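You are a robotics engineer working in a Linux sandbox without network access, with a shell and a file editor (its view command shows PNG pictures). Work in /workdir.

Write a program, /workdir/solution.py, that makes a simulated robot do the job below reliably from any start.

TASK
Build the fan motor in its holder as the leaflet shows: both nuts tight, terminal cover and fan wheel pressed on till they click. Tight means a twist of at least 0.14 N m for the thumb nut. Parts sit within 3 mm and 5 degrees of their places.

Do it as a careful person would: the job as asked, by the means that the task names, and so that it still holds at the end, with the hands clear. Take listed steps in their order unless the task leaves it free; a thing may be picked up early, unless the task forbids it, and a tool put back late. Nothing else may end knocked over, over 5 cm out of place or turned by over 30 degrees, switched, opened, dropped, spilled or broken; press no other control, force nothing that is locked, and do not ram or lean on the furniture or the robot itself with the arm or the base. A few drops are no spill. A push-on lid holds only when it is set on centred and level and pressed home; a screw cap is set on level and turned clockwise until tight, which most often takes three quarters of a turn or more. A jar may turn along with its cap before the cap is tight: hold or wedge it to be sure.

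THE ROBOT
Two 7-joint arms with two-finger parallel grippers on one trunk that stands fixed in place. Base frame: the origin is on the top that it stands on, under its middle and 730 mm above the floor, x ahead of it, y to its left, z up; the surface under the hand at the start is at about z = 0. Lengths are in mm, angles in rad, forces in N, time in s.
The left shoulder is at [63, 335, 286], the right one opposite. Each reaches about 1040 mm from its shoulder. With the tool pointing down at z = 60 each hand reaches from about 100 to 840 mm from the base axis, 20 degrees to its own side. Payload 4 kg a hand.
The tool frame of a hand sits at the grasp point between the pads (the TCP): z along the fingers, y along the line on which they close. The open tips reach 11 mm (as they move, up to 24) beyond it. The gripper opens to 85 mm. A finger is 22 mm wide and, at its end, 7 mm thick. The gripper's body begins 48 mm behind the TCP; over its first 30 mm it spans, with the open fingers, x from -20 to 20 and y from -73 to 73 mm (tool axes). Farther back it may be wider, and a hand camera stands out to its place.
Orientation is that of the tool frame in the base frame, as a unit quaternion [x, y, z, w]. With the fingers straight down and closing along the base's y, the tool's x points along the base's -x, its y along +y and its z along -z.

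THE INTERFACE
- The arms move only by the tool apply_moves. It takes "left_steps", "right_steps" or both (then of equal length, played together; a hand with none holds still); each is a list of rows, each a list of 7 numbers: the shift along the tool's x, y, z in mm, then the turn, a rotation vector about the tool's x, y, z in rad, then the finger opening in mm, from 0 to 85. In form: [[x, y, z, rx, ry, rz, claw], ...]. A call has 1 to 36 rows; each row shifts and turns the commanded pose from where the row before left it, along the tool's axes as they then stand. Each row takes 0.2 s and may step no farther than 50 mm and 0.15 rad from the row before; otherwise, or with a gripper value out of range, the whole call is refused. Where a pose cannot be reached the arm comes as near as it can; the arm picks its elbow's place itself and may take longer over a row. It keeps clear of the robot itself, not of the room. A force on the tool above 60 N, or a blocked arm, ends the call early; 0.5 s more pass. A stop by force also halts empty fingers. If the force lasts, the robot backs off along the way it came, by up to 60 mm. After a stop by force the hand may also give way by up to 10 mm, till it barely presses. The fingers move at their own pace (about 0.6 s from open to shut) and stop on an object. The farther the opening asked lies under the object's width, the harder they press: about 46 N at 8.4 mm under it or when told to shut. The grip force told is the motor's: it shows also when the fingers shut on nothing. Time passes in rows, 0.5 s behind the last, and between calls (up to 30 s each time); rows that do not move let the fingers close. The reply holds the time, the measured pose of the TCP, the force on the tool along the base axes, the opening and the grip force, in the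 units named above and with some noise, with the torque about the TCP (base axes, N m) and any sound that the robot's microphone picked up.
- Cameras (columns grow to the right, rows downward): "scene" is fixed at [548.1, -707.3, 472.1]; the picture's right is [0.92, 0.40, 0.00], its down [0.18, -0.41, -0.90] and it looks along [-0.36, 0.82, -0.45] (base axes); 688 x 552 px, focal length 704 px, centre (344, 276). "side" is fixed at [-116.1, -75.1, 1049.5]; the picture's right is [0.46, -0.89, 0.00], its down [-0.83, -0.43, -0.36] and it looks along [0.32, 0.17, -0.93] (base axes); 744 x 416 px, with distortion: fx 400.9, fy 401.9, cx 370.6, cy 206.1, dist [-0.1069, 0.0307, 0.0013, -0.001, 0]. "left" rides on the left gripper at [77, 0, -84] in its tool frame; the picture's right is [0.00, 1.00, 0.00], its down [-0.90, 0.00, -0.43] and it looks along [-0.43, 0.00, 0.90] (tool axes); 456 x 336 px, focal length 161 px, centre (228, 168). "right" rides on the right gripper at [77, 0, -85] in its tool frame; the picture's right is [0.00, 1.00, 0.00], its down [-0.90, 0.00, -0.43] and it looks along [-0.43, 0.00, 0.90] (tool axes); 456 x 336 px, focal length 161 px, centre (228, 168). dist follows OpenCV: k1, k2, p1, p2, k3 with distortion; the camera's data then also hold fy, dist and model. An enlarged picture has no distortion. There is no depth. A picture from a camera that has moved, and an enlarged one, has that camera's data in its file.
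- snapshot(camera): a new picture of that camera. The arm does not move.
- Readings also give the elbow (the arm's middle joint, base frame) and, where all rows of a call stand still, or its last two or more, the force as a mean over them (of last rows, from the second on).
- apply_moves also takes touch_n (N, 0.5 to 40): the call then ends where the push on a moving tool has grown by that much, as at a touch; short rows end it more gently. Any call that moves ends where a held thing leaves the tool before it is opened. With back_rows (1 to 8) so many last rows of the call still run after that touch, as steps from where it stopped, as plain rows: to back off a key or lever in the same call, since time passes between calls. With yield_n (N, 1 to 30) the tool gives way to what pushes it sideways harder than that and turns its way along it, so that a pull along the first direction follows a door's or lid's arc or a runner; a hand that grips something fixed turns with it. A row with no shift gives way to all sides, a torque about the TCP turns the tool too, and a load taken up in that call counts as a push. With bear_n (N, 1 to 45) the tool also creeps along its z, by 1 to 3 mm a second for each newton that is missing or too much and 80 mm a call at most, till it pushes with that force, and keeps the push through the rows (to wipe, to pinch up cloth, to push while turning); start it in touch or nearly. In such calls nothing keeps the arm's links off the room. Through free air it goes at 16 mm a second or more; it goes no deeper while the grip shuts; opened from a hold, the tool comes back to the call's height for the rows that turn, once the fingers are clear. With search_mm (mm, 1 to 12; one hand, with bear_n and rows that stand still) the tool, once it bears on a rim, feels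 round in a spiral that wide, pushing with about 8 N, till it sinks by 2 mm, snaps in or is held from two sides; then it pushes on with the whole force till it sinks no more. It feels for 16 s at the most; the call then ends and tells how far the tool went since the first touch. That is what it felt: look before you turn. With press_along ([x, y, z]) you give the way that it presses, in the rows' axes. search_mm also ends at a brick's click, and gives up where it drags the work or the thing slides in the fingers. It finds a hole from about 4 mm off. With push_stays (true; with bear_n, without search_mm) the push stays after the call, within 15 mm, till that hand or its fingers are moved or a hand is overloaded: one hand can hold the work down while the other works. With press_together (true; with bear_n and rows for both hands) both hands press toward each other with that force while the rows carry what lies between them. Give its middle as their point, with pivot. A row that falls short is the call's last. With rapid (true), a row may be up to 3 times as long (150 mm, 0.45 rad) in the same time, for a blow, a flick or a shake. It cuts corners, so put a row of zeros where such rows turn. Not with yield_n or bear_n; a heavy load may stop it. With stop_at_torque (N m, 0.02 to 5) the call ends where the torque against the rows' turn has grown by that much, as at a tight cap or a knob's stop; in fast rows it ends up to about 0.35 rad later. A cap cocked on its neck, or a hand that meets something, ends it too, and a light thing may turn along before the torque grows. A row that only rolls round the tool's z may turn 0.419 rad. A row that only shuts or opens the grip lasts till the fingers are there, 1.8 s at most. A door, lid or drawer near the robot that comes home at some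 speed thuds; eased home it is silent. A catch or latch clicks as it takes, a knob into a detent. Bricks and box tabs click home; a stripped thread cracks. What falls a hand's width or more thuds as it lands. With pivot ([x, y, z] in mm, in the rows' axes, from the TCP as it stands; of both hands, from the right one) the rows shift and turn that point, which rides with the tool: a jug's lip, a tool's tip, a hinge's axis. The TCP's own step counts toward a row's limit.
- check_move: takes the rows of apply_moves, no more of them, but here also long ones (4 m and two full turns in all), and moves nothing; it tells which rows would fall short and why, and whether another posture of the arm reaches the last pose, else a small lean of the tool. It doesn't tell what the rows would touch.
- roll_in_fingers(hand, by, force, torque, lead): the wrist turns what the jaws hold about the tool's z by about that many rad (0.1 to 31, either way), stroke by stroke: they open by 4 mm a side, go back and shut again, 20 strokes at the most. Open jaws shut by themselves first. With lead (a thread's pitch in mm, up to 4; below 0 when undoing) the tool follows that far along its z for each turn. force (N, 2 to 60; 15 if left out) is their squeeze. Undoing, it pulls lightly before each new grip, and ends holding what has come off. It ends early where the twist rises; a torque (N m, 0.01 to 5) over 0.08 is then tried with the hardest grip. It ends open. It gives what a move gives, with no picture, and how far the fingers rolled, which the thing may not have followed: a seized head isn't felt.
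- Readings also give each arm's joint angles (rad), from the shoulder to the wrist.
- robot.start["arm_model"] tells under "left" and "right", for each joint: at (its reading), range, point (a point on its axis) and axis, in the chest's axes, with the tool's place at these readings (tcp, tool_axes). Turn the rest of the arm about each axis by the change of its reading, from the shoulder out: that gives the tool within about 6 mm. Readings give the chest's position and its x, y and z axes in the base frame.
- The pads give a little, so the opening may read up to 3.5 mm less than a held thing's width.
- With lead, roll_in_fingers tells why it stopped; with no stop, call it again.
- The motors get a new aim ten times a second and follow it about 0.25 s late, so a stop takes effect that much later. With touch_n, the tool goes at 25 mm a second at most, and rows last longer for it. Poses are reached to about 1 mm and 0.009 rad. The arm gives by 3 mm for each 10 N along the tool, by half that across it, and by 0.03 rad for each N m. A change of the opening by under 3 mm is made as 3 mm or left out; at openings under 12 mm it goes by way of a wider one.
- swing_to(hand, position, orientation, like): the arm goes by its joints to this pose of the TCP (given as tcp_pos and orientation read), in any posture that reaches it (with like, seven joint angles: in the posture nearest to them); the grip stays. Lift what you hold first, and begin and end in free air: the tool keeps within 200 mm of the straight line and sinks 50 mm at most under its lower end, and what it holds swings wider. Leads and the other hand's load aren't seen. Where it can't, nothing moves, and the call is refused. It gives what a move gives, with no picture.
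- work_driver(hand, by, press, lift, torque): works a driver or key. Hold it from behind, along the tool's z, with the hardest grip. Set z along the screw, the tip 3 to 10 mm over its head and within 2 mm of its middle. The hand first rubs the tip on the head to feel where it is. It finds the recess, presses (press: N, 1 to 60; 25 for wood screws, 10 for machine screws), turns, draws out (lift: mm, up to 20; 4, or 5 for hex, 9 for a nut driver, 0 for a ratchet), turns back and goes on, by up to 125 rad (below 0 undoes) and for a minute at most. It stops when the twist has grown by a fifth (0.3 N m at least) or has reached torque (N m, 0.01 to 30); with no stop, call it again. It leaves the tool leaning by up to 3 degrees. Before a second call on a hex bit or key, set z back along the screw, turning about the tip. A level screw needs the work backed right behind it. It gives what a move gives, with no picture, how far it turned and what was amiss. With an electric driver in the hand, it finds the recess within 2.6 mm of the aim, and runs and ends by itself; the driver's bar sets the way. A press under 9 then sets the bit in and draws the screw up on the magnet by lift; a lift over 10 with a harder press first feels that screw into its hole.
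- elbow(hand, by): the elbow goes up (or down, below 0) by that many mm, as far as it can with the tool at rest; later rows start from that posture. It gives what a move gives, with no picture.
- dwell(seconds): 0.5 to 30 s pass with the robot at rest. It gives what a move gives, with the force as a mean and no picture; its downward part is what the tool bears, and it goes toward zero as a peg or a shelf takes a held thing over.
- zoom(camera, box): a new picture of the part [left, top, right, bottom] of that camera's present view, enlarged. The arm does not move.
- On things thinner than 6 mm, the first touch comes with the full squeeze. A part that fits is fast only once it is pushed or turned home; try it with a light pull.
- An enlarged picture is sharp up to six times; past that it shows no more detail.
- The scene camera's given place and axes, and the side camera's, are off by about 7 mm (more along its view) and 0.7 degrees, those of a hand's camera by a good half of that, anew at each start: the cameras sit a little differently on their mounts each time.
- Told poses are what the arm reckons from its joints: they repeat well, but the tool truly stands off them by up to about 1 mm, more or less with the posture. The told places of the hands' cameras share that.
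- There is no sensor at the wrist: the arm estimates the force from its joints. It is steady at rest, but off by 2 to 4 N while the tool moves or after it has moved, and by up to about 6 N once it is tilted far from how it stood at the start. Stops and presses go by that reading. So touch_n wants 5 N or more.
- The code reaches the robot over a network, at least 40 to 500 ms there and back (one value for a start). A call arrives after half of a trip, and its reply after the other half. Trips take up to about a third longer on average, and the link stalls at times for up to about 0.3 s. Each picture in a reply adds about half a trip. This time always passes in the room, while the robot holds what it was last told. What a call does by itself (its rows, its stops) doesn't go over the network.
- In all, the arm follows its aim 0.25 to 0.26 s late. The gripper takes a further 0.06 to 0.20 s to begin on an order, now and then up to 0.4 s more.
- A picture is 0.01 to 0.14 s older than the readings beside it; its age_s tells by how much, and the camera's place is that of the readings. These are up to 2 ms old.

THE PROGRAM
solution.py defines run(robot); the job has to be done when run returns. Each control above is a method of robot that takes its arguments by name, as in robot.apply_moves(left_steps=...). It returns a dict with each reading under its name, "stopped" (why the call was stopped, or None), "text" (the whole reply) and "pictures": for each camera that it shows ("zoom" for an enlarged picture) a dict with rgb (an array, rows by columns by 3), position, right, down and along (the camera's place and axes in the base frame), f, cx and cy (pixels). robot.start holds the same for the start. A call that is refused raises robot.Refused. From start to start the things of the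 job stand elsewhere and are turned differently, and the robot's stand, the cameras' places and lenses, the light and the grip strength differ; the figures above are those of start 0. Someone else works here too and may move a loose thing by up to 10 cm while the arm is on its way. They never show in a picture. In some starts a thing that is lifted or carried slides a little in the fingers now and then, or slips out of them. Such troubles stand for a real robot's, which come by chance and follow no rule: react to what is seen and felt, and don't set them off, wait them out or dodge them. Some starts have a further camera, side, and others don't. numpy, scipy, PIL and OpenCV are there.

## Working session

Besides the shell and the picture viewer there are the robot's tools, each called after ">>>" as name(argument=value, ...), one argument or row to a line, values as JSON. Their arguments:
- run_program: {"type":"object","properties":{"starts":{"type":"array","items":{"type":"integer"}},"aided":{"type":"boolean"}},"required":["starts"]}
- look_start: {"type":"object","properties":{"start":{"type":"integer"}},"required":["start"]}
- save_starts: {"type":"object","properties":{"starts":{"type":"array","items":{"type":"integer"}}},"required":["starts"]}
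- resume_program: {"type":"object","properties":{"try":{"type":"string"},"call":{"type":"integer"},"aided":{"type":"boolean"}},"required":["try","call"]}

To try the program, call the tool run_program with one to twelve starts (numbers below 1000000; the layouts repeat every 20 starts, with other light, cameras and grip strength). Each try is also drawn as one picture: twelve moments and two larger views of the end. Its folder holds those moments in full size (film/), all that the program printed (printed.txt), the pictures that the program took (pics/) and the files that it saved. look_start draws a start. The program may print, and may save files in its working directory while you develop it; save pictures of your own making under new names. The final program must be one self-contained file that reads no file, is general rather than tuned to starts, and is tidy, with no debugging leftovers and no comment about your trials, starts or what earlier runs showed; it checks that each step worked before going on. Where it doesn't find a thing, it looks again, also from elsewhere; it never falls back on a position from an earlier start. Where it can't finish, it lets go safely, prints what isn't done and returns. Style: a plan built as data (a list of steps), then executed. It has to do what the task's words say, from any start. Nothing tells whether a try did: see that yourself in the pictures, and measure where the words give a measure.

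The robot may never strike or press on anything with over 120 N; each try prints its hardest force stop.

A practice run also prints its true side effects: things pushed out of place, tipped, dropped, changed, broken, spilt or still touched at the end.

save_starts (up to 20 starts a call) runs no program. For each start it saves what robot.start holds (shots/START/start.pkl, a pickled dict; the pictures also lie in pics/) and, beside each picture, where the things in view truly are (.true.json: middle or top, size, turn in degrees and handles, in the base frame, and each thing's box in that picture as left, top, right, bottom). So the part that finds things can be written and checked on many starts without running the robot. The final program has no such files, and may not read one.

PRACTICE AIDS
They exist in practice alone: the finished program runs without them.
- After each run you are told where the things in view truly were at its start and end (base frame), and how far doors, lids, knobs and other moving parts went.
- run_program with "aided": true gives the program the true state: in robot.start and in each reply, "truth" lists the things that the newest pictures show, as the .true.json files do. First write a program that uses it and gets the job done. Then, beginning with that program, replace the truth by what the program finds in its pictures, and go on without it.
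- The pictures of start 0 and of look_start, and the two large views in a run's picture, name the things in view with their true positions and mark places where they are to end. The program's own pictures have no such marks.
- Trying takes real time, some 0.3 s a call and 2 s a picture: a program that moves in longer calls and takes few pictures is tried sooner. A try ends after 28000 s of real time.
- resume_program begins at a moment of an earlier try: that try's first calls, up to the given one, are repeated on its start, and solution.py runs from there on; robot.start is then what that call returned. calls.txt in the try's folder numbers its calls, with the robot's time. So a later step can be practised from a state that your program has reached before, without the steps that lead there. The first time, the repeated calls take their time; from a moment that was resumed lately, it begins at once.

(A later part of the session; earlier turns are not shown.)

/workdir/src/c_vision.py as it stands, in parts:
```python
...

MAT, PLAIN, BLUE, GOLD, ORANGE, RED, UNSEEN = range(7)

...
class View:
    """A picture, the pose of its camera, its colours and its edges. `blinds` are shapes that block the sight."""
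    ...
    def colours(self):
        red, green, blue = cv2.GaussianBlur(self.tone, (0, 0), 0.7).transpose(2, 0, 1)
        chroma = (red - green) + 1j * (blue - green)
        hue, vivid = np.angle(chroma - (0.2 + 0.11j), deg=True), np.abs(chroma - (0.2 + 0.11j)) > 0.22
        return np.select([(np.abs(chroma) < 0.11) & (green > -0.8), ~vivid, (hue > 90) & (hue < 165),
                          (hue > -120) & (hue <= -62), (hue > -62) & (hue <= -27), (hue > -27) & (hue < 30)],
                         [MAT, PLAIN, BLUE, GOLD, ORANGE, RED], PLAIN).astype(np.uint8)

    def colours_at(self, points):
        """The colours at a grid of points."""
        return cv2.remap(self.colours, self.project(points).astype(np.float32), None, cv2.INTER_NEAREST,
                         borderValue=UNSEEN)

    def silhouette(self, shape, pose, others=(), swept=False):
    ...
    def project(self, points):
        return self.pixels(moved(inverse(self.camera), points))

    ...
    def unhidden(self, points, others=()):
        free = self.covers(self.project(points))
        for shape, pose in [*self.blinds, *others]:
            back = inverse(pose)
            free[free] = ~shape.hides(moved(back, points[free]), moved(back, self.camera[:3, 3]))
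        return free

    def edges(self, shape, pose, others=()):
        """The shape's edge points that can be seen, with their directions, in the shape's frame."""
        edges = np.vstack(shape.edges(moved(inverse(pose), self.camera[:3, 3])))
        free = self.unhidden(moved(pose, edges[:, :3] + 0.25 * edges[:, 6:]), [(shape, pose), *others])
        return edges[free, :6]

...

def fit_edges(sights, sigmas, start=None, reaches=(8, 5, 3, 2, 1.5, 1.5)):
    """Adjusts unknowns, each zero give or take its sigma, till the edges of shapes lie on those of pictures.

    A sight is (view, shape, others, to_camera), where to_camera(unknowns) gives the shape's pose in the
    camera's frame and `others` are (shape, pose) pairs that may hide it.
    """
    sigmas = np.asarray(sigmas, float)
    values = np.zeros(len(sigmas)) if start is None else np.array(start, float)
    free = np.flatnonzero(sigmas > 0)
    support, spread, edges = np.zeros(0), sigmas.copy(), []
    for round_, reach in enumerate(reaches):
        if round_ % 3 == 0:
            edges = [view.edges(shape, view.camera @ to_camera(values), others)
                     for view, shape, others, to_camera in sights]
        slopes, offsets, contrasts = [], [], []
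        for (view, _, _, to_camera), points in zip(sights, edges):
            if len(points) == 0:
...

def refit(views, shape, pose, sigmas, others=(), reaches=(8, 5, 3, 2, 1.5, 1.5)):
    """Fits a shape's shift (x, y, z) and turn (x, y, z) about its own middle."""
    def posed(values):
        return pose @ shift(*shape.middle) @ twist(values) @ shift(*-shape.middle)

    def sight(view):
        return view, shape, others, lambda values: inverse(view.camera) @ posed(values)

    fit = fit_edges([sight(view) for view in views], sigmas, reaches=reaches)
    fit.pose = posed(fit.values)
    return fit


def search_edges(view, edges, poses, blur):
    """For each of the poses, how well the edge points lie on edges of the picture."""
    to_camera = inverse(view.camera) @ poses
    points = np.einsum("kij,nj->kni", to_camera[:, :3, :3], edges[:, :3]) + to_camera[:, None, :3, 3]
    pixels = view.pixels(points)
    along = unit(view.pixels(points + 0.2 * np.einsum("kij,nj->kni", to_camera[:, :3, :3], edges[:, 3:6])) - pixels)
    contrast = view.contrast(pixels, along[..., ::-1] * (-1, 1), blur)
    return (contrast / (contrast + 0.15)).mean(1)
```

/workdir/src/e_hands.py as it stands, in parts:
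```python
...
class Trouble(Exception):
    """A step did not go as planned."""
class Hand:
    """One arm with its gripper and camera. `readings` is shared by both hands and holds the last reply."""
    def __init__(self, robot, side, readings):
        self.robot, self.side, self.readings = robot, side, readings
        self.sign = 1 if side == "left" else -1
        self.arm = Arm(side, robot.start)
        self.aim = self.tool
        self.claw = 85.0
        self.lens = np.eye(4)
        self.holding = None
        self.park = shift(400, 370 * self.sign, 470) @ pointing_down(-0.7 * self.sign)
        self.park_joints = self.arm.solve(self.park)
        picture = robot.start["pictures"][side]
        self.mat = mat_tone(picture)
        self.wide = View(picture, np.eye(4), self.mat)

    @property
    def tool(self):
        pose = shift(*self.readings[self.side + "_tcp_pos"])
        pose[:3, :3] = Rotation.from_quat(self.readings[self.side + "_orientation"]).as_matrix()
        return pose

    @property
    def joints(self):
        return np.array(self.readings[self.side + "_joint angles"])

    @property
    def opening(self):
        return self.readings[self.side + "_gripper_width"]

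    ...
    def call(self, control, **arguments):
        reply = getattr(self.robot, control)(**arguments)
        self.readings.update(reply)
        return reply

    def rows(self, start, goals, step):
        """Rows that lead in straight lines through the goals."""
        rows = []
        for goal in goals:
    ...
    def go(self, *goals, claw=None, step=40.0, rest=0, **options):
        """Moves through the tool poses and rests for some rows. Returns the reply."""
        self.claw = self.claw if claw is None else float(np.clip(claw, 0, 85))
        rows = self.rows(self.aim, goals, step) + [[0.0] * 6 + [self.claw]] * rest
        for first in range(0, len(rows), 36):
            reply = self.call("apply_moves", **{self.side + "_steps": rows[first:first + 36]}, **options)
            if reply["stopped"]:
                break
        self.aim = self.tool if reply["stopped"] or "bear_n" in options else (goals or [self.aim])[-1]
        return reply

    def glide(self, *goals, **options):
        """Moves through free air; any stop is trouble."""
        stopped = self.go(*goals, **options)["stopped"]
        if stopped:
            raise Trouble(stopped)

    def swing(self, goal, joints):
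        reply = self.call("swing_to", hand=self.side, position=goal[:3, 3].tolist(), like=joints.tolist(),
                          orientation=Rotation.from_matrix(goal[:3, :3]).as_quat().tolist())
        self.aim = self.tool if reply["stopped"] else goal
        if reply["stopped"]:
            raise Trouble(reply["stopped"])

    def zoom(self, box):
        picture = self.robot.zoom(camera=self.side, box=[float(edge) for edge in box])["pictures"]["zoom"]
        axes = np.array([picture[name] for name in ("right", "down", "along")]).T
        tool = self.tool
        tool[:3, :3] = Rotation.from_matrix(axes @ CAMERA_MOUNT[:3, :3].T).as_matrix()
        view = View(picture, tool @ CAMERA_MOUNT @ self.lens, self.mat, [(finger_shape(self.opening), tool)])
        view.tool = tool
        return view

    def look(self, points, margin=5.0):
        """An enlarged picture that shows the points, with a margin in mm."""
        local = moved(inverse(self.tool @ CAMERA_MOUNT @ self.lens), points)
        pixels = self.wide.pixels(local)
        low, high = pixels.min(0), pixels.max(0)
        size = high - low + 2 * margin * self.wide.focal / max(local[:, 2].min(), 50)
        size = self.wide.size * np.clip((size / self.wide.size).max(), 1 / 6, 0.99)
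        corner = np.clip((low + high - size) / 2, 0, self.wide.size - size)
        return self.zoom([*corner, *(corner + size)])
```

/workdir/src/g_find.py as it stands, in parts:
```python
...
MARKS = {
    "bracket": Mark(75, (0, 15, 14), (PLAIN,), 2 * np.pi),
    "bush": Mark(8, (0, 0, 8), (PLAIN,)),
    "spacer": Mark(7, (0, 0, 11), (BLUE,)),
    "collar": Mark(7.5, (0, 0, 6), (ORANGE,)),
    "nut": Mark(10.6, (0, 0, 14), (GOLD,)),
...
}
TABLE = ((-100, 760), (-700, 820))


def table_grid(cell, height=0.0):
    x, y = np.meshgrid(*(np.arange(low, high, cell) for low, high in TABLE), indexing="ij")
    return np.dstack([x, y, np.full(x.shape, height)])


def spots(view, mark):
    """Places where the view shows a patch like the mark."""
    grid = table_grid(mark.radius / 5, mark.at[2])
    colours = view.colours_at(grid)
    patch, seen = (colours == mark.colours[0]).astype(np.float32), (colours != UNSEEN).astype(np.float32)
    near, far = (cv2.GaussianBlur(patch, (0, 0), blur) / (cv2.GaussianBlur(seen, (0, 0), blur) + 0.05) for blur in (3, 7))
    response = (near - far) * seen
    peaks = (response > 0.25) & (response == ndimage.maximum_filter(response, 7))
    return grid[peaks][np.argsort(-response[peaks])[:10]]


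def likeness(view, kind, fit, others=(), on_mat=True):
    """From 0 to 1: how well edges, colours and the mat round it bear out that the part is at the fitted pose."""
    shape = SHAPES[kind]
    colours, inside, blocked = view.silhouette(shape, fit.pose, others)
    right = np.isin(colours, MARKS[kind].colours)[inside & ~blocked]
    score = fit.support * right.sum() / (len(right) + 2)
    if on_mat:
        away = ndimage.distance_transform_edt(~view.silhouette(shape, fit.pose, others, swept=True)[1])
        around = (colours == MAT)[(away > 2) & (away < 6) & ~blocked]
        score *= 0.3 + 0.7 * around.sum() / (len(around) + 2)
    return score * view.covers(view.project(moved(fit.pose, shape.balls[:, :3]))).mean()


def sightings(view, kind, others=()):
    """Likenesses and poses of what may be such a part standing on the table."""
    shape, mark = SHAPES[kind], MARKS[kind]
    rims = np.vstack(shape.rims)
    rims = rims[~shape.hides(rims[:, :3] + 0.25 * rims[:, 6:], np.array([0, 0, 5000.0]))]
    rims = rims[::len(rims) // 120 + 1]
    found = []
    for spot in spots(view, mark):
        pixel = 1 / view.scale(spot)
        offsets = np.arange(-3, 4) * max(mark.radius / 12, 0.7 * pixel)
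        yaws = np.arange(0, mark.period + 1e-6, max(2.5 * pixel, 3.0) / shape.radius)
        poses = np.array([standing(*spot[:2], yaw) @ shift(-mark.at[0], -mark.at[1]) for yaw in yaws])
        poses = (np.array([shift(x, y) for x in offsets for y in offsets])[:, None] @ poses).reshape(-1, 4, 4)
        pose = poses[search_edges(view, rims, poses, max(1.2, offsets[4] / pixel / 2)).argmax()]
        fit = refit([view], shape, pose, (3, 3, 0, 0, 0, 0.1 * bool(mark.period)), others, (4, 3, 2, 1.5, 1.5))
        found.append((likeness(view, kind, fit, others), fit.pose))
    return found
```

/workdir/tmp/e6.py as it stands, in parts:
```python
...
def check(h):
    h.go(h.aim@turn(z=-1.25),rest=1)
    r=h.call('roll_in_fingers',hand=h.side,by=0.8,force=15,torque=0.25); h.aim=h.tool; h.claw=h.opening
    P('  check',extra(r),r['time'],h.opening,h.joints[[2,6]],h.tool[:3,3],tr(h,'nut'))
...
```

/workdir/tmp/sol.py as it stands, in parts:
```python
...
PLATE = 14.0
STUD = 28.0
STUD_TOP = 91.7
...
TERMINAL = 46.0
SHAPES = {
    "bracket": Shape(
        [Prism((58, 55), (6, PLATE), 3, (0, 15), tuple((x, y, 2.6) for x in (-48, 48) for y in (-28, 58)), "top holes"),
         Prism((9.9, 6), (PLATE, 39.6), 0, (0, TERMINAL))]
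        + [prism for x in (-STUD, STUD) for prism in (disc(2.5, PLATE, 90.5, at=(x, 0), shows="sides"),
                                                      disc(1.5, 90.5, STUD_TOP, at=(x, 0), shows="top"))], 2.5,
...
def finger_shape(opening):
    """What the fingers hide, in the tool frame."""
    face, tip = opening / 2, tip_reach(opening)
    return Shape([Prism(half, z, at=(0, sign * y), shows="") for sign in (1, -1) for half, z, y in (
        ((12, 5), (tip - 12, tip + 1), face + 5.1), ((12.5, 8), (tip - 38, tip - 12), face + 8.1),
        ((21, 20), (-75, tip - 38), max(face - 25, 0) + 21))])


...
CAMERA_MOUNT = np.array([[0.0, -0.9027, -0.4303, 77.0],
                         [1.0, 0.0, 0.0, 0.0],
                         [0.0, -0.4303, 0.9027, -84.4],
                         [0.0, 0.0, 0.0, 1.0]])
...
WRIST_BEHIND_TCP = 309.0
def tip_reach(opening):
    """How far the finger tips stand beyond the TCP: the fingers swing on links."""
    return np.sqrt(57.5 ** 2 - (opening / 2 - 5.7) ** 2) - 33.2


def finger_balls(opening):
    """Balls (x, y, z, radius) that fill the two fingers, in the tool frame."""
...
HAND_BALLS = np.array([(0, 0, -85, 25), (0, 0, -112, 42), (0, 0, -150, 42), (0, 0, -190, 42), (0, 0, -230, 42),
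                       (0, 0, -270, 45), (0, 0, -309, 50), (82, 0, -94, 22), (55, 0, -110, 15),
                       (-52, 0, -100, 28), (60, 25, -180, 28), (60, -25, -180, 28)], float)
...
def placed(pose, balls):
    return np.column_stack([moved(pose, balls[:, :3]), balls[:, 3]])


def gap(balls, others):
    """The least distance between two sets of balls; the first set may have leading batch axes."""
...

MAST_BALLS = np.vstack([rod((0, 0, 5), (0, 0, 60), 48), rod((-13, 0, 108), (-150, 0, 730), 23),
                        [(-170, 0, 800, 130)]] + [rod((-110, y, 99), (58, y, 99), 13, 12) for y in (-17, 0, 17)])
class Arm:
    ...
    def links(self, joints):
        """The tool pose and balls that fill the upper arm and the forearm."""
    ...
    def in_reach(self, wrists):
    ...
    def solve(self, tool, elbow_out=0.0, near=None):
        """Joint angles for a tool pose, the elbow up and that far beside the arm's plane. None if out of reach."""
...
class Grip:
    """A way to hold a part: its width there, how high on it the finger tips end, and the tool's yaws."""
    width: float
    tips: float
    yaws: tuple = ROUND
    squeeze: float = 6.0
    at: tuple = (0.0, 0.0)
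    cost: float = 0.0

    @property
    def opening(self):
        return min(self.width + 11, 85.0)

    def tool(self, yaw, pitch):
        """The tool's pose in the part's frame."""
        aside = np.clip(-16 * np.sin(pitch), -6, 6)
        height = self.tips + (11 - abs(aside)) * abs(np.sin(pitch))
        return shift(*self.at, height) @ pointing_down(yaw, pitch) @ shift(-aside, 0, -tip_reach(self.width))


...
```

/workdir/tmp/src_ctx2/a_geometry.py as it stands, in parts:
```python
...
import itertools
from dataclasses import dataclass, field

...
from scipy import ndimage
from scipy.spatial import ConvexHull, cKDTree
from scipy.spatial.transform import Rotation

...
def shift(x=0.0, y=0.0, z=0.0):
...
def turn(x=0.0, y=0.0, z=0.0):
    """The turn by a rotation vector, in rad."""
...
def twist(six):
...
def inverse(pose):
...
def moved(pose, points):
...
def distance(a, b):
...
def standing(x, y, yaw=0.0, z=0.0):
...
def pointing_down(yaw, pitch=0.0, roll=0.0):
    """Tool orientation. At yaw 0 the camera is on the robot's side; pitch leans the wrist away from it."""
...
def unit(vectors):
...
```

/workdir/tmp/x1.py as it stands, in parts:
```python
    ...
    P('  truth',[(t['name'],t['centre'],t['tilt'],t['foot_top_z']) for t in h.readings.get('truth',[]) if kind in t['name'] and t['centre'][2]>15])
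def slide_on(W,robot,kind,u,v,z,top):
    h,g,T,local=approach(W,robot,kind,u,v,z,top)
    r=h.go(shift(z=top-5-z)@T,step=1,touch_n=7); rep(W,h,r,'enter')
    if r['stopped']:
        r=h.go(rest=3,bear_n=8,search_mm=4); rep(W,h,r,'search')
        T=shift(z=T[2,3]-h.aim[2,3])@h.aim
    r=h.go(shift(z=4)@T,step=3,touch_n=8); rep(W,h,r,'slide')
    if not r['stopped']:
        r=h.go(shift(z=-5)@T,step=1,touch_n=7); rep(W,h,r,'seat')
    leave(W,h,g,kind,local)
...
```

```bash
cd /workdir && python - <<'E'
p='src/c_vision.py'; s=open(p).read()
s=s.replace("MAT, PLAIN, BLUE, GOLD, ORANGE, RED, UNSEEN = range(7)","MAT, PLAIN, BLUE, GOLD, ORANGE, RED, GLARE, UNSEEN = range(8)")
s=s.replace('''        return np.select([(np.abs(chroma) < 0.11) & (green > -0.8), ~vivid, (hue > 90) & (hue < 165),
                          (hue > -120) & (hue <= -62), (hue > -62) & (hue <= -27), (hue > -27) & (hue < 30)],
                         [MAT, PLAIN, BLUE, GOLD, ORANGE, RED], PLAIN).astype(np.uint8)''','''        colours = np.select([(np.abs(chroma) < 0.11) & (green > -0.8), ~vivid, (hue > 90) & (hue < 165),
                             (hue > -120) & (hue <= -62), (hue > -62) & (hue <= -27), (hue > -27) & (hue < 30)],
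                            [MAT, PLAIN, BLUE, GOLD, ORANGE, RED], PLAIN).astype(np.uint8)
        colours[(colours <= PLAIN) & (self.rgb[..., :2].min(-1) > 235)] = GLARE
        return colours''')
i=s.index('def refit('); j=s.index('def search_edges(')
s=s[:i]+'''def refit(views, shape, pose, sigmas, others=(), reaches=(8, 5, 3, 2, 1.5, 1.5), axes=np.eye(4)):
    """Fits a shape's shift along the axes and its turn about them, through its own middle."""
    pivot = axes.copy()
    pivot[:3, 3] = moved(pose, shape.middle)
    local = inverse(pivot) @ pose

    def sight(view):
        return view, shape, others, lambda values: inverse(view.camera) @ pivot @ twist(values) @ local

    fit = fit_edges([sight(view) for view in views], sigmas, reaches)
    fit.pose = pivot @ twist(fit.values) @ local
    return fit


'''+s[j:]
s=s.replace("def fit_edges(sights, sigmas, start=None, reaches=(8, 5, 3, 2, 1.5, 1.5)):","def fit_edges(sights, sigmas, reaches):")
s=s.replace("    values = np.zeros(len(sigmas)) if start is None else np.array(start, float)\n","    values = np.zeros(len(sigmas))\n")
s=s.replace('''def search_edges(view, edges, poses, blur):
    """For each of the poses, how well the edge points lie on edges of the picture."""
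''','''def search_edges(view, edges, poses, blur):
    """Of the poses, the one that lays the edge points best on edges of the picture."""
    poses = np.array(poses)
''').replace("    return (contrast / (contrast + 0.15)).mean(1)","    return poses[(contrast / (contrast + 0.15)).sum(1).argmax()]")
open(p,'w').write(s)

p='src/g_find.py'; s=open(p).read()
s=s.replace("pose = poses[search_edges(view, rims, poses, max(1.2, offsets[4] / pixel / 2)).argmax()]","pose = search_edges(view, rims, poses, round(max(1.2, offsets[4] / pixel / 2), 1))")
s=s.replace("right = np.isin(colours, MARKS[kind].colours)[","right = np.isin(colours, (*MARKS[kind].colours, GLARE))[")
s=s.replace("patch, seen = (colours == mark.colours[0]).astype(np.float32), (colours != UNSEEN).astype(np.float32)","patch, seen = np.isin(colours, (mark.colours[0], GLARE)).astype(np.float32), (colours != UNSEEN).astype(np.float32)")
s=s.replace('''TABLE = ((-100, 760), (-700, 820))


def table_grid(cell, height=0.0):
    x, y = np.meshgrid(*(np.arange(low, high, cell) for low, high in TABLE), indexing="ij")
    return np.dstack([x, y, np.full(x.shape, height)])
''','''STATIONS = (((140, 215, 0.0), (420, 215, 0.2)), ((280, 40, 0.9), (330, 330, -1.2)), ((330, 120, -2.4), (200, 90, 0.0)))
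''')
s+='''

def in_shadow(points, eye, balls):
    """Which of the points lie behind the balls as seen from the eye."""
    rays, centres = unit(points - eye), balls[:, :3] - eye
    spans = np.linalg.norm(centres, axis=1)
    return (rays @ unit(centres).T > np.sqrt(np.maximum(1 - ((balls[:, 3] + 10) / spans) ** 2, 0))).any(1)


class Scout(Bench):
    """Finds the bracket, the parts and whatever else stands on the table."""

    def __init__(self, robot, kinds):
        super().__init__(robot)
        self.kinds = Counter(kinds)
        self.views = []
        self.rounds = 0
        self.mistaken = []

    @property
    def missing(self):
        return self.kinds - Counter(thing.kind for thing in self.fitted + self.loose)

    def look_round(self):
        """Takes overviews with both hands from the next set of stations."""
        stations = STATIONS[self.rounds % len(STATIONS)]
        self.rounds += 1
        for hand, (x, y, yaw) in itertools.product(self.hands, stations):
            tool = pointing_down(yaw * hand.sign)
            tool = shift(*((x, y * hand.sign, 450) - moved(tool, CAMERA_MOUNT[:3, 3]))) @ tool
            joints = self.posture(hand, tool, 85)
            if joints is not None:
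                self.travel(hand, tool, joints)
                hand.go(claw=85, rest=2)
                other = self.other(hand)
                body = [MAST_BALLS, hand.arm.column, *hand.arm.links(hand.joints)[1:], other.arm.balls(tuple(other.joints))]
                self.views.append((hand, hand.overview(), np.vstack(body)))

    def find_bracket(self, step):
        self.motor = None
        self.look_round()
        score, pose = max((found for _, view, _ in self.views for found in sightings(view, "bracket")),
                          key=lambda found: found[0], default=(0, None))
        if score < 0.35:
            raise Trouble("the bracket is not in sight")
        self.motor = pose
        for hand in reversed(self.hands):
            self.calibrate(hand)

    def calibrate(self, hand):
        """Finds how the camera sits on the hand, from views of the bracket all round."""
        shape, views = SHAPES["bracket"], []
        for yaw, back, height in ((np.pi, 77, 150), (np.pi, 0, 165), (0, 77, 150), (0, 0, 165), (-np.pi / 2, 0, 165)):
            tool = self.motor @ turn(z=yaw) @ shift(back, 0, height) @ pointing_down(0)
            joints = self.posture(hand, tool, hand.opening)
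            if joints is not None:
                self.travel(hand, tool, joints)
                hand.go(rest=2)
                views.append(hand.look(moved(self.motor, shape.corners[::2] + (0, 0, PLATE)), 15))
        if len(views) < 3:
            raise Trouble(f"the {hand.side} hand cannot get round the bracket")
        nearby = [shift(x, y) @ self.motor for x in range(-20, 21, 2) for y in range(-20, 21, 2)]
        motor = np.mean([search_edges(view, view.edges(shape, self.motor), nearby, 3.0) for view in views], 0)

        def sight(view):
            return view, shape, (), lambda values: inverse(view.camera @ twist(values[:6])) @ motor @ twist(values[6:])

        fit = fit_edges([sight(view) for view in views], (5, 5, 5, 0.01, 0.01, 0.01, 3, 3, 0, 0, 0, 0.02),
                        (20, 14, 10, 8, 5, 3, 2, 2, 1.5, 1.5))
        if fit.support < 0.6:
            raise Trouble("the bracket does not show clearly")
        hand.lens = hand.lens @ twist(fit.values[:6])
        self.motor = motor @ twist(fit.values[6:])

    def find_parts(self, step=None):
        """Finds the parts that are still to be fitted, looking from further stations while one is missing."""
        if not self.views:
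            self.rounds = 0
            self.look_round()
        self.take_stock()
        while self.missing and self.rounds < len(STATIONS):
            self.look_round()
            self.take_stock()
        self.map_clutter()
        self.views = []

    def take_stock(self):
        self.loose, found = [], []
        for hand, view, _ in self.views:
            view.camera = view.tool @ CAMERA_MOUNT @ hand.lens
            found += [(score, Thing(kind, pose), view) for kind in self.missing
                      for score, pose in sightings(view, kind, self.assembly()) if score > 0.3]

        def merit(score, thing, view):
            echo = max((s for s, t, v in found if v is not view and thing.is_near(t, 6)), default=0)
            doubt = sum(thing.is_near(t, 10) for t in self.mistaken)
            return score + 0.3 * echo - 0.3 * doubt - max(0, distance(thing.pose, self.motor) - 400) / 400

        for value, thing in sorted(((merit(*entry), entry[1]) for entry in found), key=lambda entry: -entry[0]):
            if value > 0.5 and self.missing[thing.kind] and self.things_gap(placed(thing.pose, thing.shape.balls)) > -1:
                self.loose.append(thing)

    def map_clutter(self):
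        """Takes all that hides the mat, and is no known part or flat tape, for an obstacle."""
        grid = table_grid(CELL)
        points = grid.reshape(-1, 3)
        mat, covered, light = np.zeros((3, *grid.shape[:2]), bool)
        for _, view, body in self.views:
            colours, eye = view.colours_at(grid), view.camera[:3, 3]
            clear = view.unhidden(points, self.solids()) & ~in_shadow(points, eye, body)
            mat |= colours == MAT
            covered |= clear.reshape(mat.shape)
            light |= clear.reshape(mat.shape) & (view.sample(view.tone[..., 0], grid, 0) > 0.35)
        for shape, pose in self.solids():
            heights = (5, min(25, shape.height - 3))
            covered &= np.min([shape.distance(moved(inverse(pose), grid + (0, 0, z))) for z in heights], 0) > 6
        covered &= ~mat
        covered &= ~light | ndimage.binary_opening(covered, np.ones((7, 7)))
        covered = ndimage.binary_opening(covered, np.ones((2, 2)))
        depth = ndimage.distance_transform_edt(~mat) * CELL
        rows = np.arange(len(mat))[:, None]
        run = (rows - np.maximum.accumulate(rows * mat)) * CELL
        large = ndimage.binary_propagation(covered & (depth > 50), mask=covered)
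        heights = np.where(covered, 20 + np.where(large, 1.5 * run, np.minimum(depth, 40)), -1)
        self.clutter = ndimage.distance_transform_edt(np.arange(0, 520, CELL) > heights[..., None]) * CELL - 4
'''
open(p,'w').write(s)

p='src/c_vision.py'; s=open(p).read()
s=s.replace('''    def colours_at(self, points):
        """The colours at a grid of points."""
        return cv2.remap(self.colours, self.project(points).astype(np.float32), None, cv2.INTER_NEAREST,
                         borderValue=UNSEEN)
''','''    def sample(self, layer, grid, outside):
        """What a layer of the picture holds at a grid of points."""
        pixels = self.project(grid).clip(-9, 9999).astype(np.float32)
        return cv2.remap(np.ascontiguousarray(layer), pixels, None, cv2.INTER_NEAREST, borderValue=outside)

    def colours_at(self, grid):
        return self.sample(self.colours, grid, UNSEEN)
''')
open(p,'w').write(s)

p='src/a_geometry.py'; s=open(p).read()
s=s.replace("from dataclasses","from collections import Counter\nfrom dataclasses").replace("from scipy.spatial import ConvexHull, cKDTree\n","")
open(p,'w').write(s)

p='src/e_hands.py'; s=open(p).read()
s=s.replace("        self.holding = None\n","        self.holding = None\n        self.sounds = \"\"\n")
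s=s.replace('''    @property
    def load(self):''','''    @property
    def grips(self):
        return self.opening > 2 and self.readings[self.side + "_grip_force"] > 2.5

    @property
    def load(self):''')
s=s.replace('''        reply = getattr(self.robot, control)(**arguments)
        self.readings.update(reply)
''','''        try:
            reply = getattr(self.robot, control)(**arguments)
        except self.robot.Refused as refusal:
            raise Trouble(f"{control} was refused: {refusal}") from None
        self.readings.update(reply)
        self.sounds += str(reply.get("heard") or "")
''')
s=s.replace('''        if stopped:
            raise Trouble(stopped)

''','''        if stopped or distance(self.tool, self.aim) > 5:
            self.aim = self.tool
            raise Trouble(stopped or f"the {self.side} arm fell short")

    def rise(self, height):
        """Goes straight up till the TCP is at least that high."""
        if self.aim[2, 3] < height - 1:
            self.glide(shift(z=height - self.aim[2, 3]) @ self.aim, step=15)

''')
i=s.index('    def zoom(self, box):'); j=s.index('    def look(self')
s=s[:i]+'''    def zoom(self, corner, size):
        box = [float(edge) for edge in (*corner, *(corner + size))]
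        return self.call("zoom", camera=self.side, box=box)["pictures"]["zoom"]

    def view(self, picture):
        axes = np.array([picture[name] for name in ("right", "down", "along")]).T
        tool = self.tool
        tool[:3, :3] = Rotation.from_matrix(axes @ CAMERA_MOUNT[:3, :3].T).as_matrix()
        view = View(picture, tool @ CAMERA_MOUNT @ self.lens, self.mat, [(finger_shape(self.opening), tool)])
        view.tool = tool
        return view

    def overview(self):
        """Six enlarged pictures, joined to one of all that shows as far down as the fingers."""
        size = self.wide.size / 3
        tiles = [[self.zoom(size * (column, row), size) for column in range(3)] for row in range(2)]
        return self.view(dict(tiles[0][0], rgb=np.vstack([np.hstack([tile["rgb"] for tile in row]) for row in tiles])))

'''+s[j:]
s=s.replace('''        corner = np.clip((low + high - size) / 2, 0, self.wide.size - size)
        return self.zoom([*corner, *(corner + size)])''','''        return self.view(self.zoom(np.clip((low + high - size) / 2, 0, self.wide.size - size), size))''')
open(p,'w').write(s)
E
cat > src/f_bench.py <<'E'
# ---------------------------------------------------------------- the bench, and ways over it

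TABLE = ((-100, 760), (-700, 820))
CELL = 5.0


def table_grid(cell, height=0.0):
    x, y = np.meshgrid(*(np.arange(low, high, cell) for low, high in TABLE), indexing="ij")
    return np.dstack([x, y, np.full(x.shape, height)])


@dataclass(eq=False)
class Thing:
    kind: str
    pose: np.ndarray

    @property
    def shape(self):
        return SHAPES[self.kind]

    def is_near(self, other, within):
        return self.kind == other.kind and distance(self.pose, other.pose) < within


class Bench:
    """What is known to lie where, and how a hand gets about without touching it.

    `motor` is the bracket's pose, `fitted` holds parts in the bracket's frame, `loose` those on the table,
    and `clutter` is a grid of distances from everything else.
    """

    def __init__(self, robot):
        readings = dict(robot.start)
        self.hands = [Hand(robot, side, readings) for side in ("left", "right")]
        self.motor = None
        self.fitted = []
        self.loose = []
        self.clutter = None

    def other(self, hand):
        return self.hands[hand is self.hands[0]]

    @property
    def top(self):
        """The height of the motor as far as it is built."""
        return max([STUD_TOP] + [part.pose[2, 3] + part.shape.height for part in self.fitted])

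    def assembly(self):
        """Shapes and poses of the bracket and of the parts on it."""
        if self.motor is None:
            return []
        return [(SHAPES["bracket"], self.motor)] + [(part.shape, self.motor @ part.pose) for part in self.fitted]

    def solids(self, skip=None):
        return self.assembly() + [(thing.shape, thing.pose) for thing in self.loose if thing is not skip]

    def things_gap(self, balls, skip=None):
        """The least distance of the balls from the motor and the loose parts, up to 40 mm."""
        least = 40.0
        for shape, pose in self.solids(skip):
            local = moved(inverse(pose), balls[:, :3])
            near = np.linalg.norm(local - shape.middle, axis=1) - balls[:, 3] < shape.radius + 40
            if near.any():
                least = min(least, (shape.distance(local[near]) - balls[near, 3]).min())
        return least

    def room_gap(self, balls, skip=None):
        """The least distance of the balls from all that stands on the table."""
        if self.clutter is None:
            return self.things_gap(balls, skip)
        cells = (balls[:, :3] - (TABLE[0][0], TABLE[1][0], 0)) / CELL
        gaps = ndimage.map_coordinates(self.clutter, cells.T, order=1, mode="nearest") - balls[:, 3]
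        return min(gaps.min(), self.things_gap(balls, skip))

    def leeway(self, hand, joints, opening, load=(), planning=False):
        """The free space round an arm in this posture, in mm. Planning takes the other arm to be parked."""
        other = self.other(hand)
        tool, upper, fore = hand.arm.links(joints)
        balls = placed(tool, np.vstack([HAND_BALLS + (0, 0, 0, 5), finger_balls(opening), *load]))
        body = np.vstack([MAST_BALLS, other.arm.balls(tuple(other.park_joints if planning else other.joints))])
        return min((balls[:, 2] - balls[:, 3]).min(), self.room_gap(np.vstack([balls, fore])),
                   gap(np.vstack([balls, upper, fore]), body) - 12, gap(balls, hand.arm.column) - 12)

    def posture(self, hand, tool, opening):
        """Joint angles that reach the tool pose with nothing in the way, or None."""
        for elbow_out in (0, 80, -80):
            joints = hand.arm.solve(tool, elbow_out)
            if joints is not None and self.leeway(hand, joints, opening, planning=True) > 0:
                return joints
        return None

    def straight(self, hand, joints, start, goal, opening, planning=False):
        """The joint angles at the end of a straight move, or None if it is out of reach or touches something."""
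        count = int(distance(start, goal) / 15) + 1
        elbow_out = hand.arm.elbow_out(joints)
        for part in np.arange(1, count + 1) / count:
            joints = hand.arm.solve(shift(*(part * (goal - start)[:3, 3])) @ start, elbow_out, joints)
            if joints is None or self.leeway(hand, joints, opening, planning=planning) < 0:
                return None
        return joints

    def posture_above(self, hand, tool, opening, rise):
        """The posture that far above a tool pose, if the hand can go straight down from there, or None."""
        joints = self.posture(hand, tool, opening)
        if joints is not None:
            return self.straight(hand, joints, tool, shift(z=rise) @ tool, opening, planning=True)
        return None

    def sweep_is_clear(self, hand, start, end):
        count = int(np.abs(end - start).max() / 0.05) + 2
        needed = np.minimum(3 * np.minimum(np.arange(count), np.arange(count)[::-1]), 15)
        return all(self.leeway(hand, joints, hand.opening, hand.load) > needed[k]
                   for k, joints in enumerate(np.linspace(start, end, count)) if k)

    def route(self, hand, goal, joints):
        """The way to the goal: a pose straight above the hand, then poses and postures to swing to."""
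        via = shift(380, 170 * hand.sign, 330) @ pointing_down(-0.4 * hand.sign)
        for stops in ([], [(via, hand.arm.solve(via))]):
            for height in (0, 160, 210, 280):
                up, over = (shift(z=max(0, height - pose[2, 3])) @ pose for pose in (hand.aim, goal))
                first = hand.joints
                if distance(up, hand.aim) > 1:
                    first = self.straight(hand, first, hand.aim, up, hand.opening)
                last = self.straight(hand, joints, goal, over, hand.opening)
                if first is None or last is None:
                    continue
                postures = [first] + [posture for _, posture in stops] + [last]
                if all(self.sweep_is_clear(hand, a, b) for a, b in zip(postures, postures[1:])):
                    return up, stops + [(over, last)]
        raise Trouble(f"there is no free way for the {hand.side} hand")

    def follow(self, hand, goal, joints):
        up, stops = self.route(hand, goal, joints)
        hand.rise(up[2, 3])
        for pose, posture in stops:
            hand.swing(pose, posture)
        if distance(goal, hand.aim) > 1:
            hand.glide(goal)

    def park(self, hand):
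        if distance(hand.tool, hand.park) > 10:
            self.follow(hand, hand.park, hand.park_joints)

    def travel(self, hand, goal, joints):
        """Takes the hand to a pose in free air, with the other hand out of the way."""
        self.park(self.other(hand))
        self.follow(hand, goal, joints)
E
cat > src/h_work.py <<'E'
# ---------------------------------------------------------------- taking parts up and setting them down

SIDES = (0.0, np.pi)
ENDS = (np.pi / 2, -np.pi / 2)
ROUND = tuple(np.arange(24) * np.pi / 12)
SLIGHT_LEANS = (0.0, 0.2, -0.2)
ALL_LEANS = SLIGHT_LEANS + (0.4, -0.4, 0.55, 0.7)
HOVER = 85.0


@dataclass
class Grip:
    """A way to hold a part: its width there, how high on it the finger tips end, and the tool's yaws."""
    width: float
    tips: float
    yaws: tuple = ROUND
    squeeze: float = 6.0
    at: tuple = (0.0, 0.0)
    cost: float = 0.0

    @property
    def opening(self):
        return min(self.width + 11, 85.0)

    def tool(self, yaw, pitch):
        """The tool's pose in the part's frame."""
        aside = np.clip(-16 * np.sin(pitch), -6, 6)
        height = self.tips + (11 - abs(aside)) * abs(np.sin(pitch))
        return shift(*self.at, height) @ pointing_down(yaw, pitch) @ shift(-aside, 0, -tip_reach(self.width))


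BAR_GRIPS = [Grip(22, 2, SIDES), Grip(76, 2, ENDS, cost=1.0)]
GRIPS = {
    "bush": [Grip(16, 4, squeeze=5)],
    "spacer": [Grip(12.3, 5)],
    "collar": [Grip(15, 2)],
    "nut": [Grip(21.5, 12)],
    "cover": [Grip(12.6, 4.5, SIDES), Grip(20.6, 4.5, ENDS, cost=0.5)],
    "bridge": BAR_GRIPS,
    "strap": BAR_GRIPS,
    "stator": [Grip(72, 2, ENDS, 9, (0, 9))],
    "rotor": [Grip(15, 32.8), Grip(6, 46, cost=0.5)],
    "fan": [Grip(22, 35)],
}


@dataclass
class Grasp:
    """A hand, its pose on a thing, and where the thing is to go, with the postures above either place."""
    hand: Hand
    thing: Thing
    grip: Grip
    tool: np.ndarray
    posture: np.ndarray
    goal: np.ndarray
    goal_posture: np.ndarray
    cost: float


class Carrier(Scout):
    """Picks parts up, and sets them down on the table."""

    def best_grasp(self, thing, goals, leans, rise):
        """The easiest grasp that suits both the thing's place and one of the poses that goals(tool) gives."""
        options = []
        for hand, grip, pitch in itertools.product(self.hands, GRIPS[thing.kind], leans):
            for yaw in grip.yaws:
                tool = grip.tool(yaw, pitch)
                wrist = moved(thing.pose @ tool, (0, 0, -WRIST_BEHIND_TCP))
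                if hand.arm.in_reach(wrist):
                    stretch = abs(np.linalg.norm(wrist - hand.arm.shoulder) - 450) / 300
                    crossing = max(0, -hand.sign * wrist[1]) / 500
                    fingers = placed(thing.pose @ tool, finger_balls(grip.opening))
                    cramp = max(0, 10 - self.room_gap(fingers, thing)) / 10
                    options.append((3 * abs(pitch) + grip.cost + stretch ** 2 + crossing + cramp, hand, grip, tool))
        best = None
        for cost, hand, grip, tool in sorted(options, key=lambda option: option[0]):
            if best and cost > best.cost:
                break
            posture = self.posture_above(hand, thing.pose @ tool, grip.opening, HOVER)
            if posture is None:
                continue
            cost += 0.03 * abs(posture[6] - hand.joints[6]) + 0.2 * max(0, abs(posture[6]) - 2.4)
            for goal in goals(tool):
                if best and cost > best.cost:
                    break
                there = self.posture_above(hand, goal @ tool, grip.opening, rise)
                if there is not None:
                    total = cost + 0.03 * abs(there[6] - posture[6]) + 0.5 * max(0, abs(there[6]) - 2.2)
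                    if best is None or total < best.cost:
                        best = Grasp(hand, thing, grip, tool, posture, goal, there, total)
        return best

    def neighbours(self, thing):
        return [(shape, pose) for shape, pose in self.solids(thing) if distance(pose, thing.pose) < 160]

    def pick(self, grasp):
        hand, thing, grip, shape = grasp.hand, grasp.thing, grasp.grip, grasp.thing.shape
        spin = 0.05 * bool(MARKS[thing.kind].period)
        self.travel(hand, shift(z=HOVER) @ thing.pose @ grasp.tool, grasp.posture)
        hand.go(claw=grip.opening, rest=3)
        view, others = hand.look(moved(thing.pose, shape.corners), 12), self.neighbours(thing)
        nearby = [shift(x, y) @ thing.pose for x in range(-7, 8) for y in range(-7, 8)]
        pose = search_edges(view, view.edges(shape, thing.pose, others), nearby, 2.0)
        fit = refit([view], shape, pose, (2, 2, 0, 0, 0, spin), others)
        if likeness(view, thing.kind, fit, others, on_mat=thing.pose[2, 3] < 3) < 0.45:
            self.mistaken.append(thing)
            raise Trouble(f"the {thing.kind} is not where it was seen")
        thing.pose = fit.pose
        tool = thing.pose @ grasp.tool
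        hand.glide(shift(z=HOVER - 15) @ tool, shift(z=shape.height + 6 - grip.tips) @ tool)
        hand.glide(tool, step=4, rest=1, touch_n=10)
        hand.go(claw=grip.width - grip.squeeze, rest=3)
        if not hand.grips or abs(hand.opening - grip.width + 1.5) > 4:
            raise Trouble(f"the fingers missed the {thing.kind}")
        view = hand.look(moved(thing.pose, shape.corners))
        centred = view.tool @ inverse(grasp.tool)
        centred[2, 3] = thing.pose[2, 3]
        fit = refit([view], shape, centred, (1, 1, 0, 0, 0, spin / 2), others)
        if fit.support < 0.4:
            raise Trouble(f"the {thing.kind} does not sit well in the fingers")
        hand.holding = Thing(thing.kind, inverse(view.tool) @ fit.pose)
        self.loose.remove(thing)
        hand.glide(shift(z=12) @ hand.aim, step=4)
        hand.glide(shift(z=HOVER - 12) @ hand.aim, step=25)

    def watch_held(self, hand, view):
        """Checks that the part is still in the fingers, and finds how it sits there."""
        part = hand.holding
        if not hand.grips:
            raise Trouble(f"the {part.kind} has slipped out")
        fit = refit([view], part.shape, view.tool @ part.pose, (1, 0.5, 0.3, 0.003, 0.01, 0.01), axes=view.tool)
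        if fit.support < 0.4:
            raise Trouble(f"the {part.kind} has shifted in the fingers")
        part.pose = inverse(view.tool) @ fit.pose

    def free_places(self, shape):
        """Poses on the table, within easy reach, at which the shape has room round it for the fingers."""
        radius = np.linalg.norm(shape.corners[0, :2] - shape.middle[:2]) + 30
        spots = [(x, y) for x in range(180, 441, 20) for y in range(-300, 301, 20) if abs(y - self.motor[1, 3]) < 300]
        spots.sort(key=lambda spot: np.hypot(spot[0] - 300, spot[1] / 2))
        places = []
        for spot in spots:
            if len(places) < 4 and all(np.hypot(*np.subtract(spot, place)) > 70 for place in places):
                if self.room_gap(np.array([(*spot, 10, radius)])) > 0:
                    places.append(spot)
        return [standing(*spot, yaw) @ shift(*-shape.middle[:2]) for spot in places for yaw in ROUND[::3]]

    def set_down(self, hand, goal, posture):
        part = hand.holding
        self.travel(hand, shift(z=HOVER) @ goal @ inverse(part.pose), posture)
        tool = goal @ inverse(part.pose)
        hand.glide(shift(z=14) @ tool, step=20)
        hand.go(shift(z=-6) @ tool, step=1, touch_n=7)
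        hand.go(claw=hand.opening + 11, rest=2)
        hand.holding = None
        self.loose.append(Thing(part.kind, goal))
        hand.glide(shift(z=HOVER) @ hand.aim, step=15)

    def move_nearer(self, thing):
        """Brings a part that stands awkwardly to a place where it can be taken from straight above."""
        places = self.free_places(thing.shape)
        grasp = self.best_grasp(thing, lambda tool: places, ALL_LEANS, HOVER)
        if grasp is None:
            raise Trouble(f"the {thing.kind} is out of reach")
        self.pick(grasp)
        self.set_down(grasp.hand, grasp.goal, grasp.goal_posture)

    def let_go(self):
        """Frees both hands and lifts them clear. A part that is being carried goes back on the table."""
        for hand in self.hands:
            if hand.holding and hand.grips:
                hand.rise(self.top + 12 - (hand.aim @ hand.holding.pose)[2, 3] + hand.aim[2, 3])
                for goal in self.free_places(hand.holding.shape):
                    posture = self.posture_above(hand, goal @ inverse(hand.holding.pose), min(hand.opening + 11, 85), HOVER)
                    if posture is not None:
                        self.set_down(hand, goal, posture)
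                        break
                else:
                    raise Trouble(f"there is no room to set the {hand.holding.kind} down")
            hand.holding = None
            if hand.grips:
                hand.go(claw=hand.opening + 9, rest=2)
            hand.rise(self.top + 50)
E
cat > src/i_build.py <<'E'
# ---------------------------------------------------------------- building the motor

NUT_PITCH = 0.8
NUT_TORQUE = 0.25
ATTEMPTS = 5


@dataclass
class Step:
    """What to do, with which part, where its foot ends in the bracket's frame, and at what height it enters."""
    action: str
    kind: str = ""
    seat: tuple = ()
    entry: float = STUD_TOP

    def __str__(self):
        return f"{self.action.replace('_', ' ')} {self.kind}".strip()


class Builder(Carrier):
    """The actions of the plan. Each raises Trouble unless it finds that it has worked."""

    def carry_out(self, step):
        for attempt in range(ATTEMPTS):
            try:
                self.retrying = attempt > 0
                if self.retrying:
                    self.let_go()
                return getattr(self, step.action)(step)
            except Trouble as trouble:
                print(f"{step}: {trouble}")
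        raise Trouble(f"{step} failed {ATTEMPTS} times")

    def watch_motor(self, hand, close=()):
        """Finds the motor anew as this hand sees it from where it is."""
        views = [hand.look(moved(self.motor, SHAPES["bracket"].corners * (1, 1, 0.8) + (0, 0, PLATE)), 4), *close]
        for view in views if hand.holding else ():
            view.blinds.append((hand.holding.shape, view.tool @ hand.holding.pose))
        motor, built = self.motor, self.assembly()

        def sight(view, shape, pose):
            others = [other for other in built if other[1] is not pose]
            return view, shape, others, lambda values: inverse(view.camera) @ motor @ twist(values) @ inverse(motor) @ pose

        fit = fit_edges([sight(view, *solid) for view in views for solid in built], (2, 2, 1, 0, 0, 0.015),
                        (12, 8, 5, 3, 2, 1.5, 1.5))
        if fit.support < 0.3 or abs(motor[2, 3] + fit.values[2]) > 2.5:
            raise Trouble("the bracket does not show in its holder")
        self.motor = motor @ twist(fit.values)

    def stand_over(self, seat, height):
        """Brings the handier hand upright over a point of the motor. Returns it and its yaw on the motor."""
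        options = []
        for hand, yaw in itertools.product(self.hands, SIDES):
            tool = self.motor @ shift(*seat[:2], height) @ pointing_down(yaw)
            joints = self.posture(hand, tool, 30)
            if joints is not None:
                cost = np.abs(joints - hand.joints).max() + 10 * max(0, abs(joints[6]) - 1.6)
                options.append((cost + distance(tool, hand.tool) / 100, hand, yaw, tool, joints))
        if not options:
            raise Trouble("no hand gets over the motor")
        _, hand, yaw, tool, joints = min(options, key=lambda option: option[0])
        self.travel(hand, tool, joints)
        hand.go(claw=30, rest=3)
        self.watch_motor(hand)
        return hand, yaw

    def height_on_motor(self, hand, kind, place, highest):
        """How far the part shows above a place in the bracket's frame, or None if it is not seen over it."""
        shape, pose = SHAPES[kind], self.motor @ place
        others = [solid for solid in self.assembly() if distance(solid[1], pose) > 7 or solid[0] is not shape]
        view = hand.look(moved(pose, np.vstack([shape.corners, shape.corners + (0, 0, highest)])), 6)
        period = MARKS[kind].period if kind == "fan" else 0
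        poses = [pose @ standing(0, 0, yaw, z) for z in np.arange(-2, highest + 1) for yaw in np.arange(0, period + 0.01, 0.04)]
        pose = search_edges(view, view.edges(shape, pose, others), poses, 2.0)
        fit = refit([view], shape, pose, (0.4, 0.4, 2, 0.01, 0.01, 0.02 * bool(MARKS[kind].period)), others)
        if likeness(view, kind, fit, others, on_mat=False) < 0.35:
            return None
        return fit.pose[2, 3] - (self.motor @ place)[2, 3]

    # -- sliding a part on

    def grasp_for(self, step):
        seat = self.motor @ shift(*step.seat)
        period = MARKS[step.kind].period

        def goals(tool):
            if period >= np.pi:
                return [seat @ turn(z=yaw) for yaw in np.arange(0, 6, period)]
            return [seat @ turn(z=yaw - np.arctan2(-tool[1, 0], -tool[0, 0])) for yaw in SIDES]

        leans = ALL_LEANS if step.kind == "rotor" else SLIGHT_LEANS
        grasps = [self.best_grasp(thing, goals, leans, self.top + 12 - step.seat[2])
                  for thing in self.loose if thing.kind == step.kind]
        return min(filter(None, grasps), key=lambda grasp: grasp.cost, default=None)

    def fetch(self, step):
        things = [thing for thing in self.loose if thing.kind == step.kind]
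        if not things:
            raise Trouble(f"no {step.kind} is in sight")
        grasp = self.grasp_for(step)
        if grasp is None:
            self.move_nearer(things[0])
            grasp = self.grasp_for(step)
        if grasp is None:
            raise Trouble(f"no grasp on the {step.kind} fits the motor")
        self.pick(grasp)
        return grasp

    def lower(self, hand, step, place):
        """Lines the held part up over its place and lowers it, feeling for the hole if it stops short."""
        part = hand.holding

        def tool(height):
            return self.motor @ shift(z=height - step.seat[2]) @ place @ inverse(part.pose)

        def foot():
            return (inverse(self.motor) @ hand.tool @ part.pose)[2, 3]

        hand.glide(tool(self.top + 12), step=10, rest=3)
        close = hand.look(moved(hand.tool @ part.pose, np.vstack([part.shape.corners, (0, 0, -20)])), 6)
        self.watch_held(hand, close)
        self.watch_motor(hand, [close])
        hand.glide(tool(self.top + 6), tool(step.entry + 4), step=5, rest=2, touch_n=15)
        hand.go(tool(step.seat[2] - 6), step=1.5, touch_n=12)
        for _ in range(2):
            if foot() > step.seat[2] + 2 and hand.grips:
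                hand.go(rest=3, bear_n=14, search_mm=3, press_along=(-hand.aim[2, :3]).tolist())
        if not hand.grips:
            raise Trouble(f"the {part.kind} has slipped out")
        return foot() < max(step.seat[2] + 2, step.entry - 8)

    def slide_on(self, step):
        if self.retrying:
            self.find_parts()
            if self.missing[step.kind] and self.found_on_motor(step):
                return
        grasp = self.fetch(step)
        hand, place = grasp.hand, inverse(self.motor) @ grasp.goal
        for other in self.hands:
            other.sounds = ""
        self.travel(hand, shift(z=self.top + 12 - step.seat[2]) @ grasp.goal @ inverse(hand.holding.pose), grasp.goal_posture)
        if not any(self.lower(hand, step, place) for _ in range(3)):
            raise Trouble(f"the {step.kind} does not go on")
        hand.holding = None
        hand.go(claw=grasp.grip.width + 8, rest=2)
        hand.rise(max(self.top, step.seat[2] + grasp.thing.shape.height) + 45)
        hand.go(rest=2)
        height = self.height_on_motor(hand, step.kind, place, 6)
        if height is None or abs(height) > 2.5:
            raise Trouble(f"the {step.kind} does not show at its seat")
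        self.fitted.append(Thing(step.kind, place))

    def found_on_motor(self, step):
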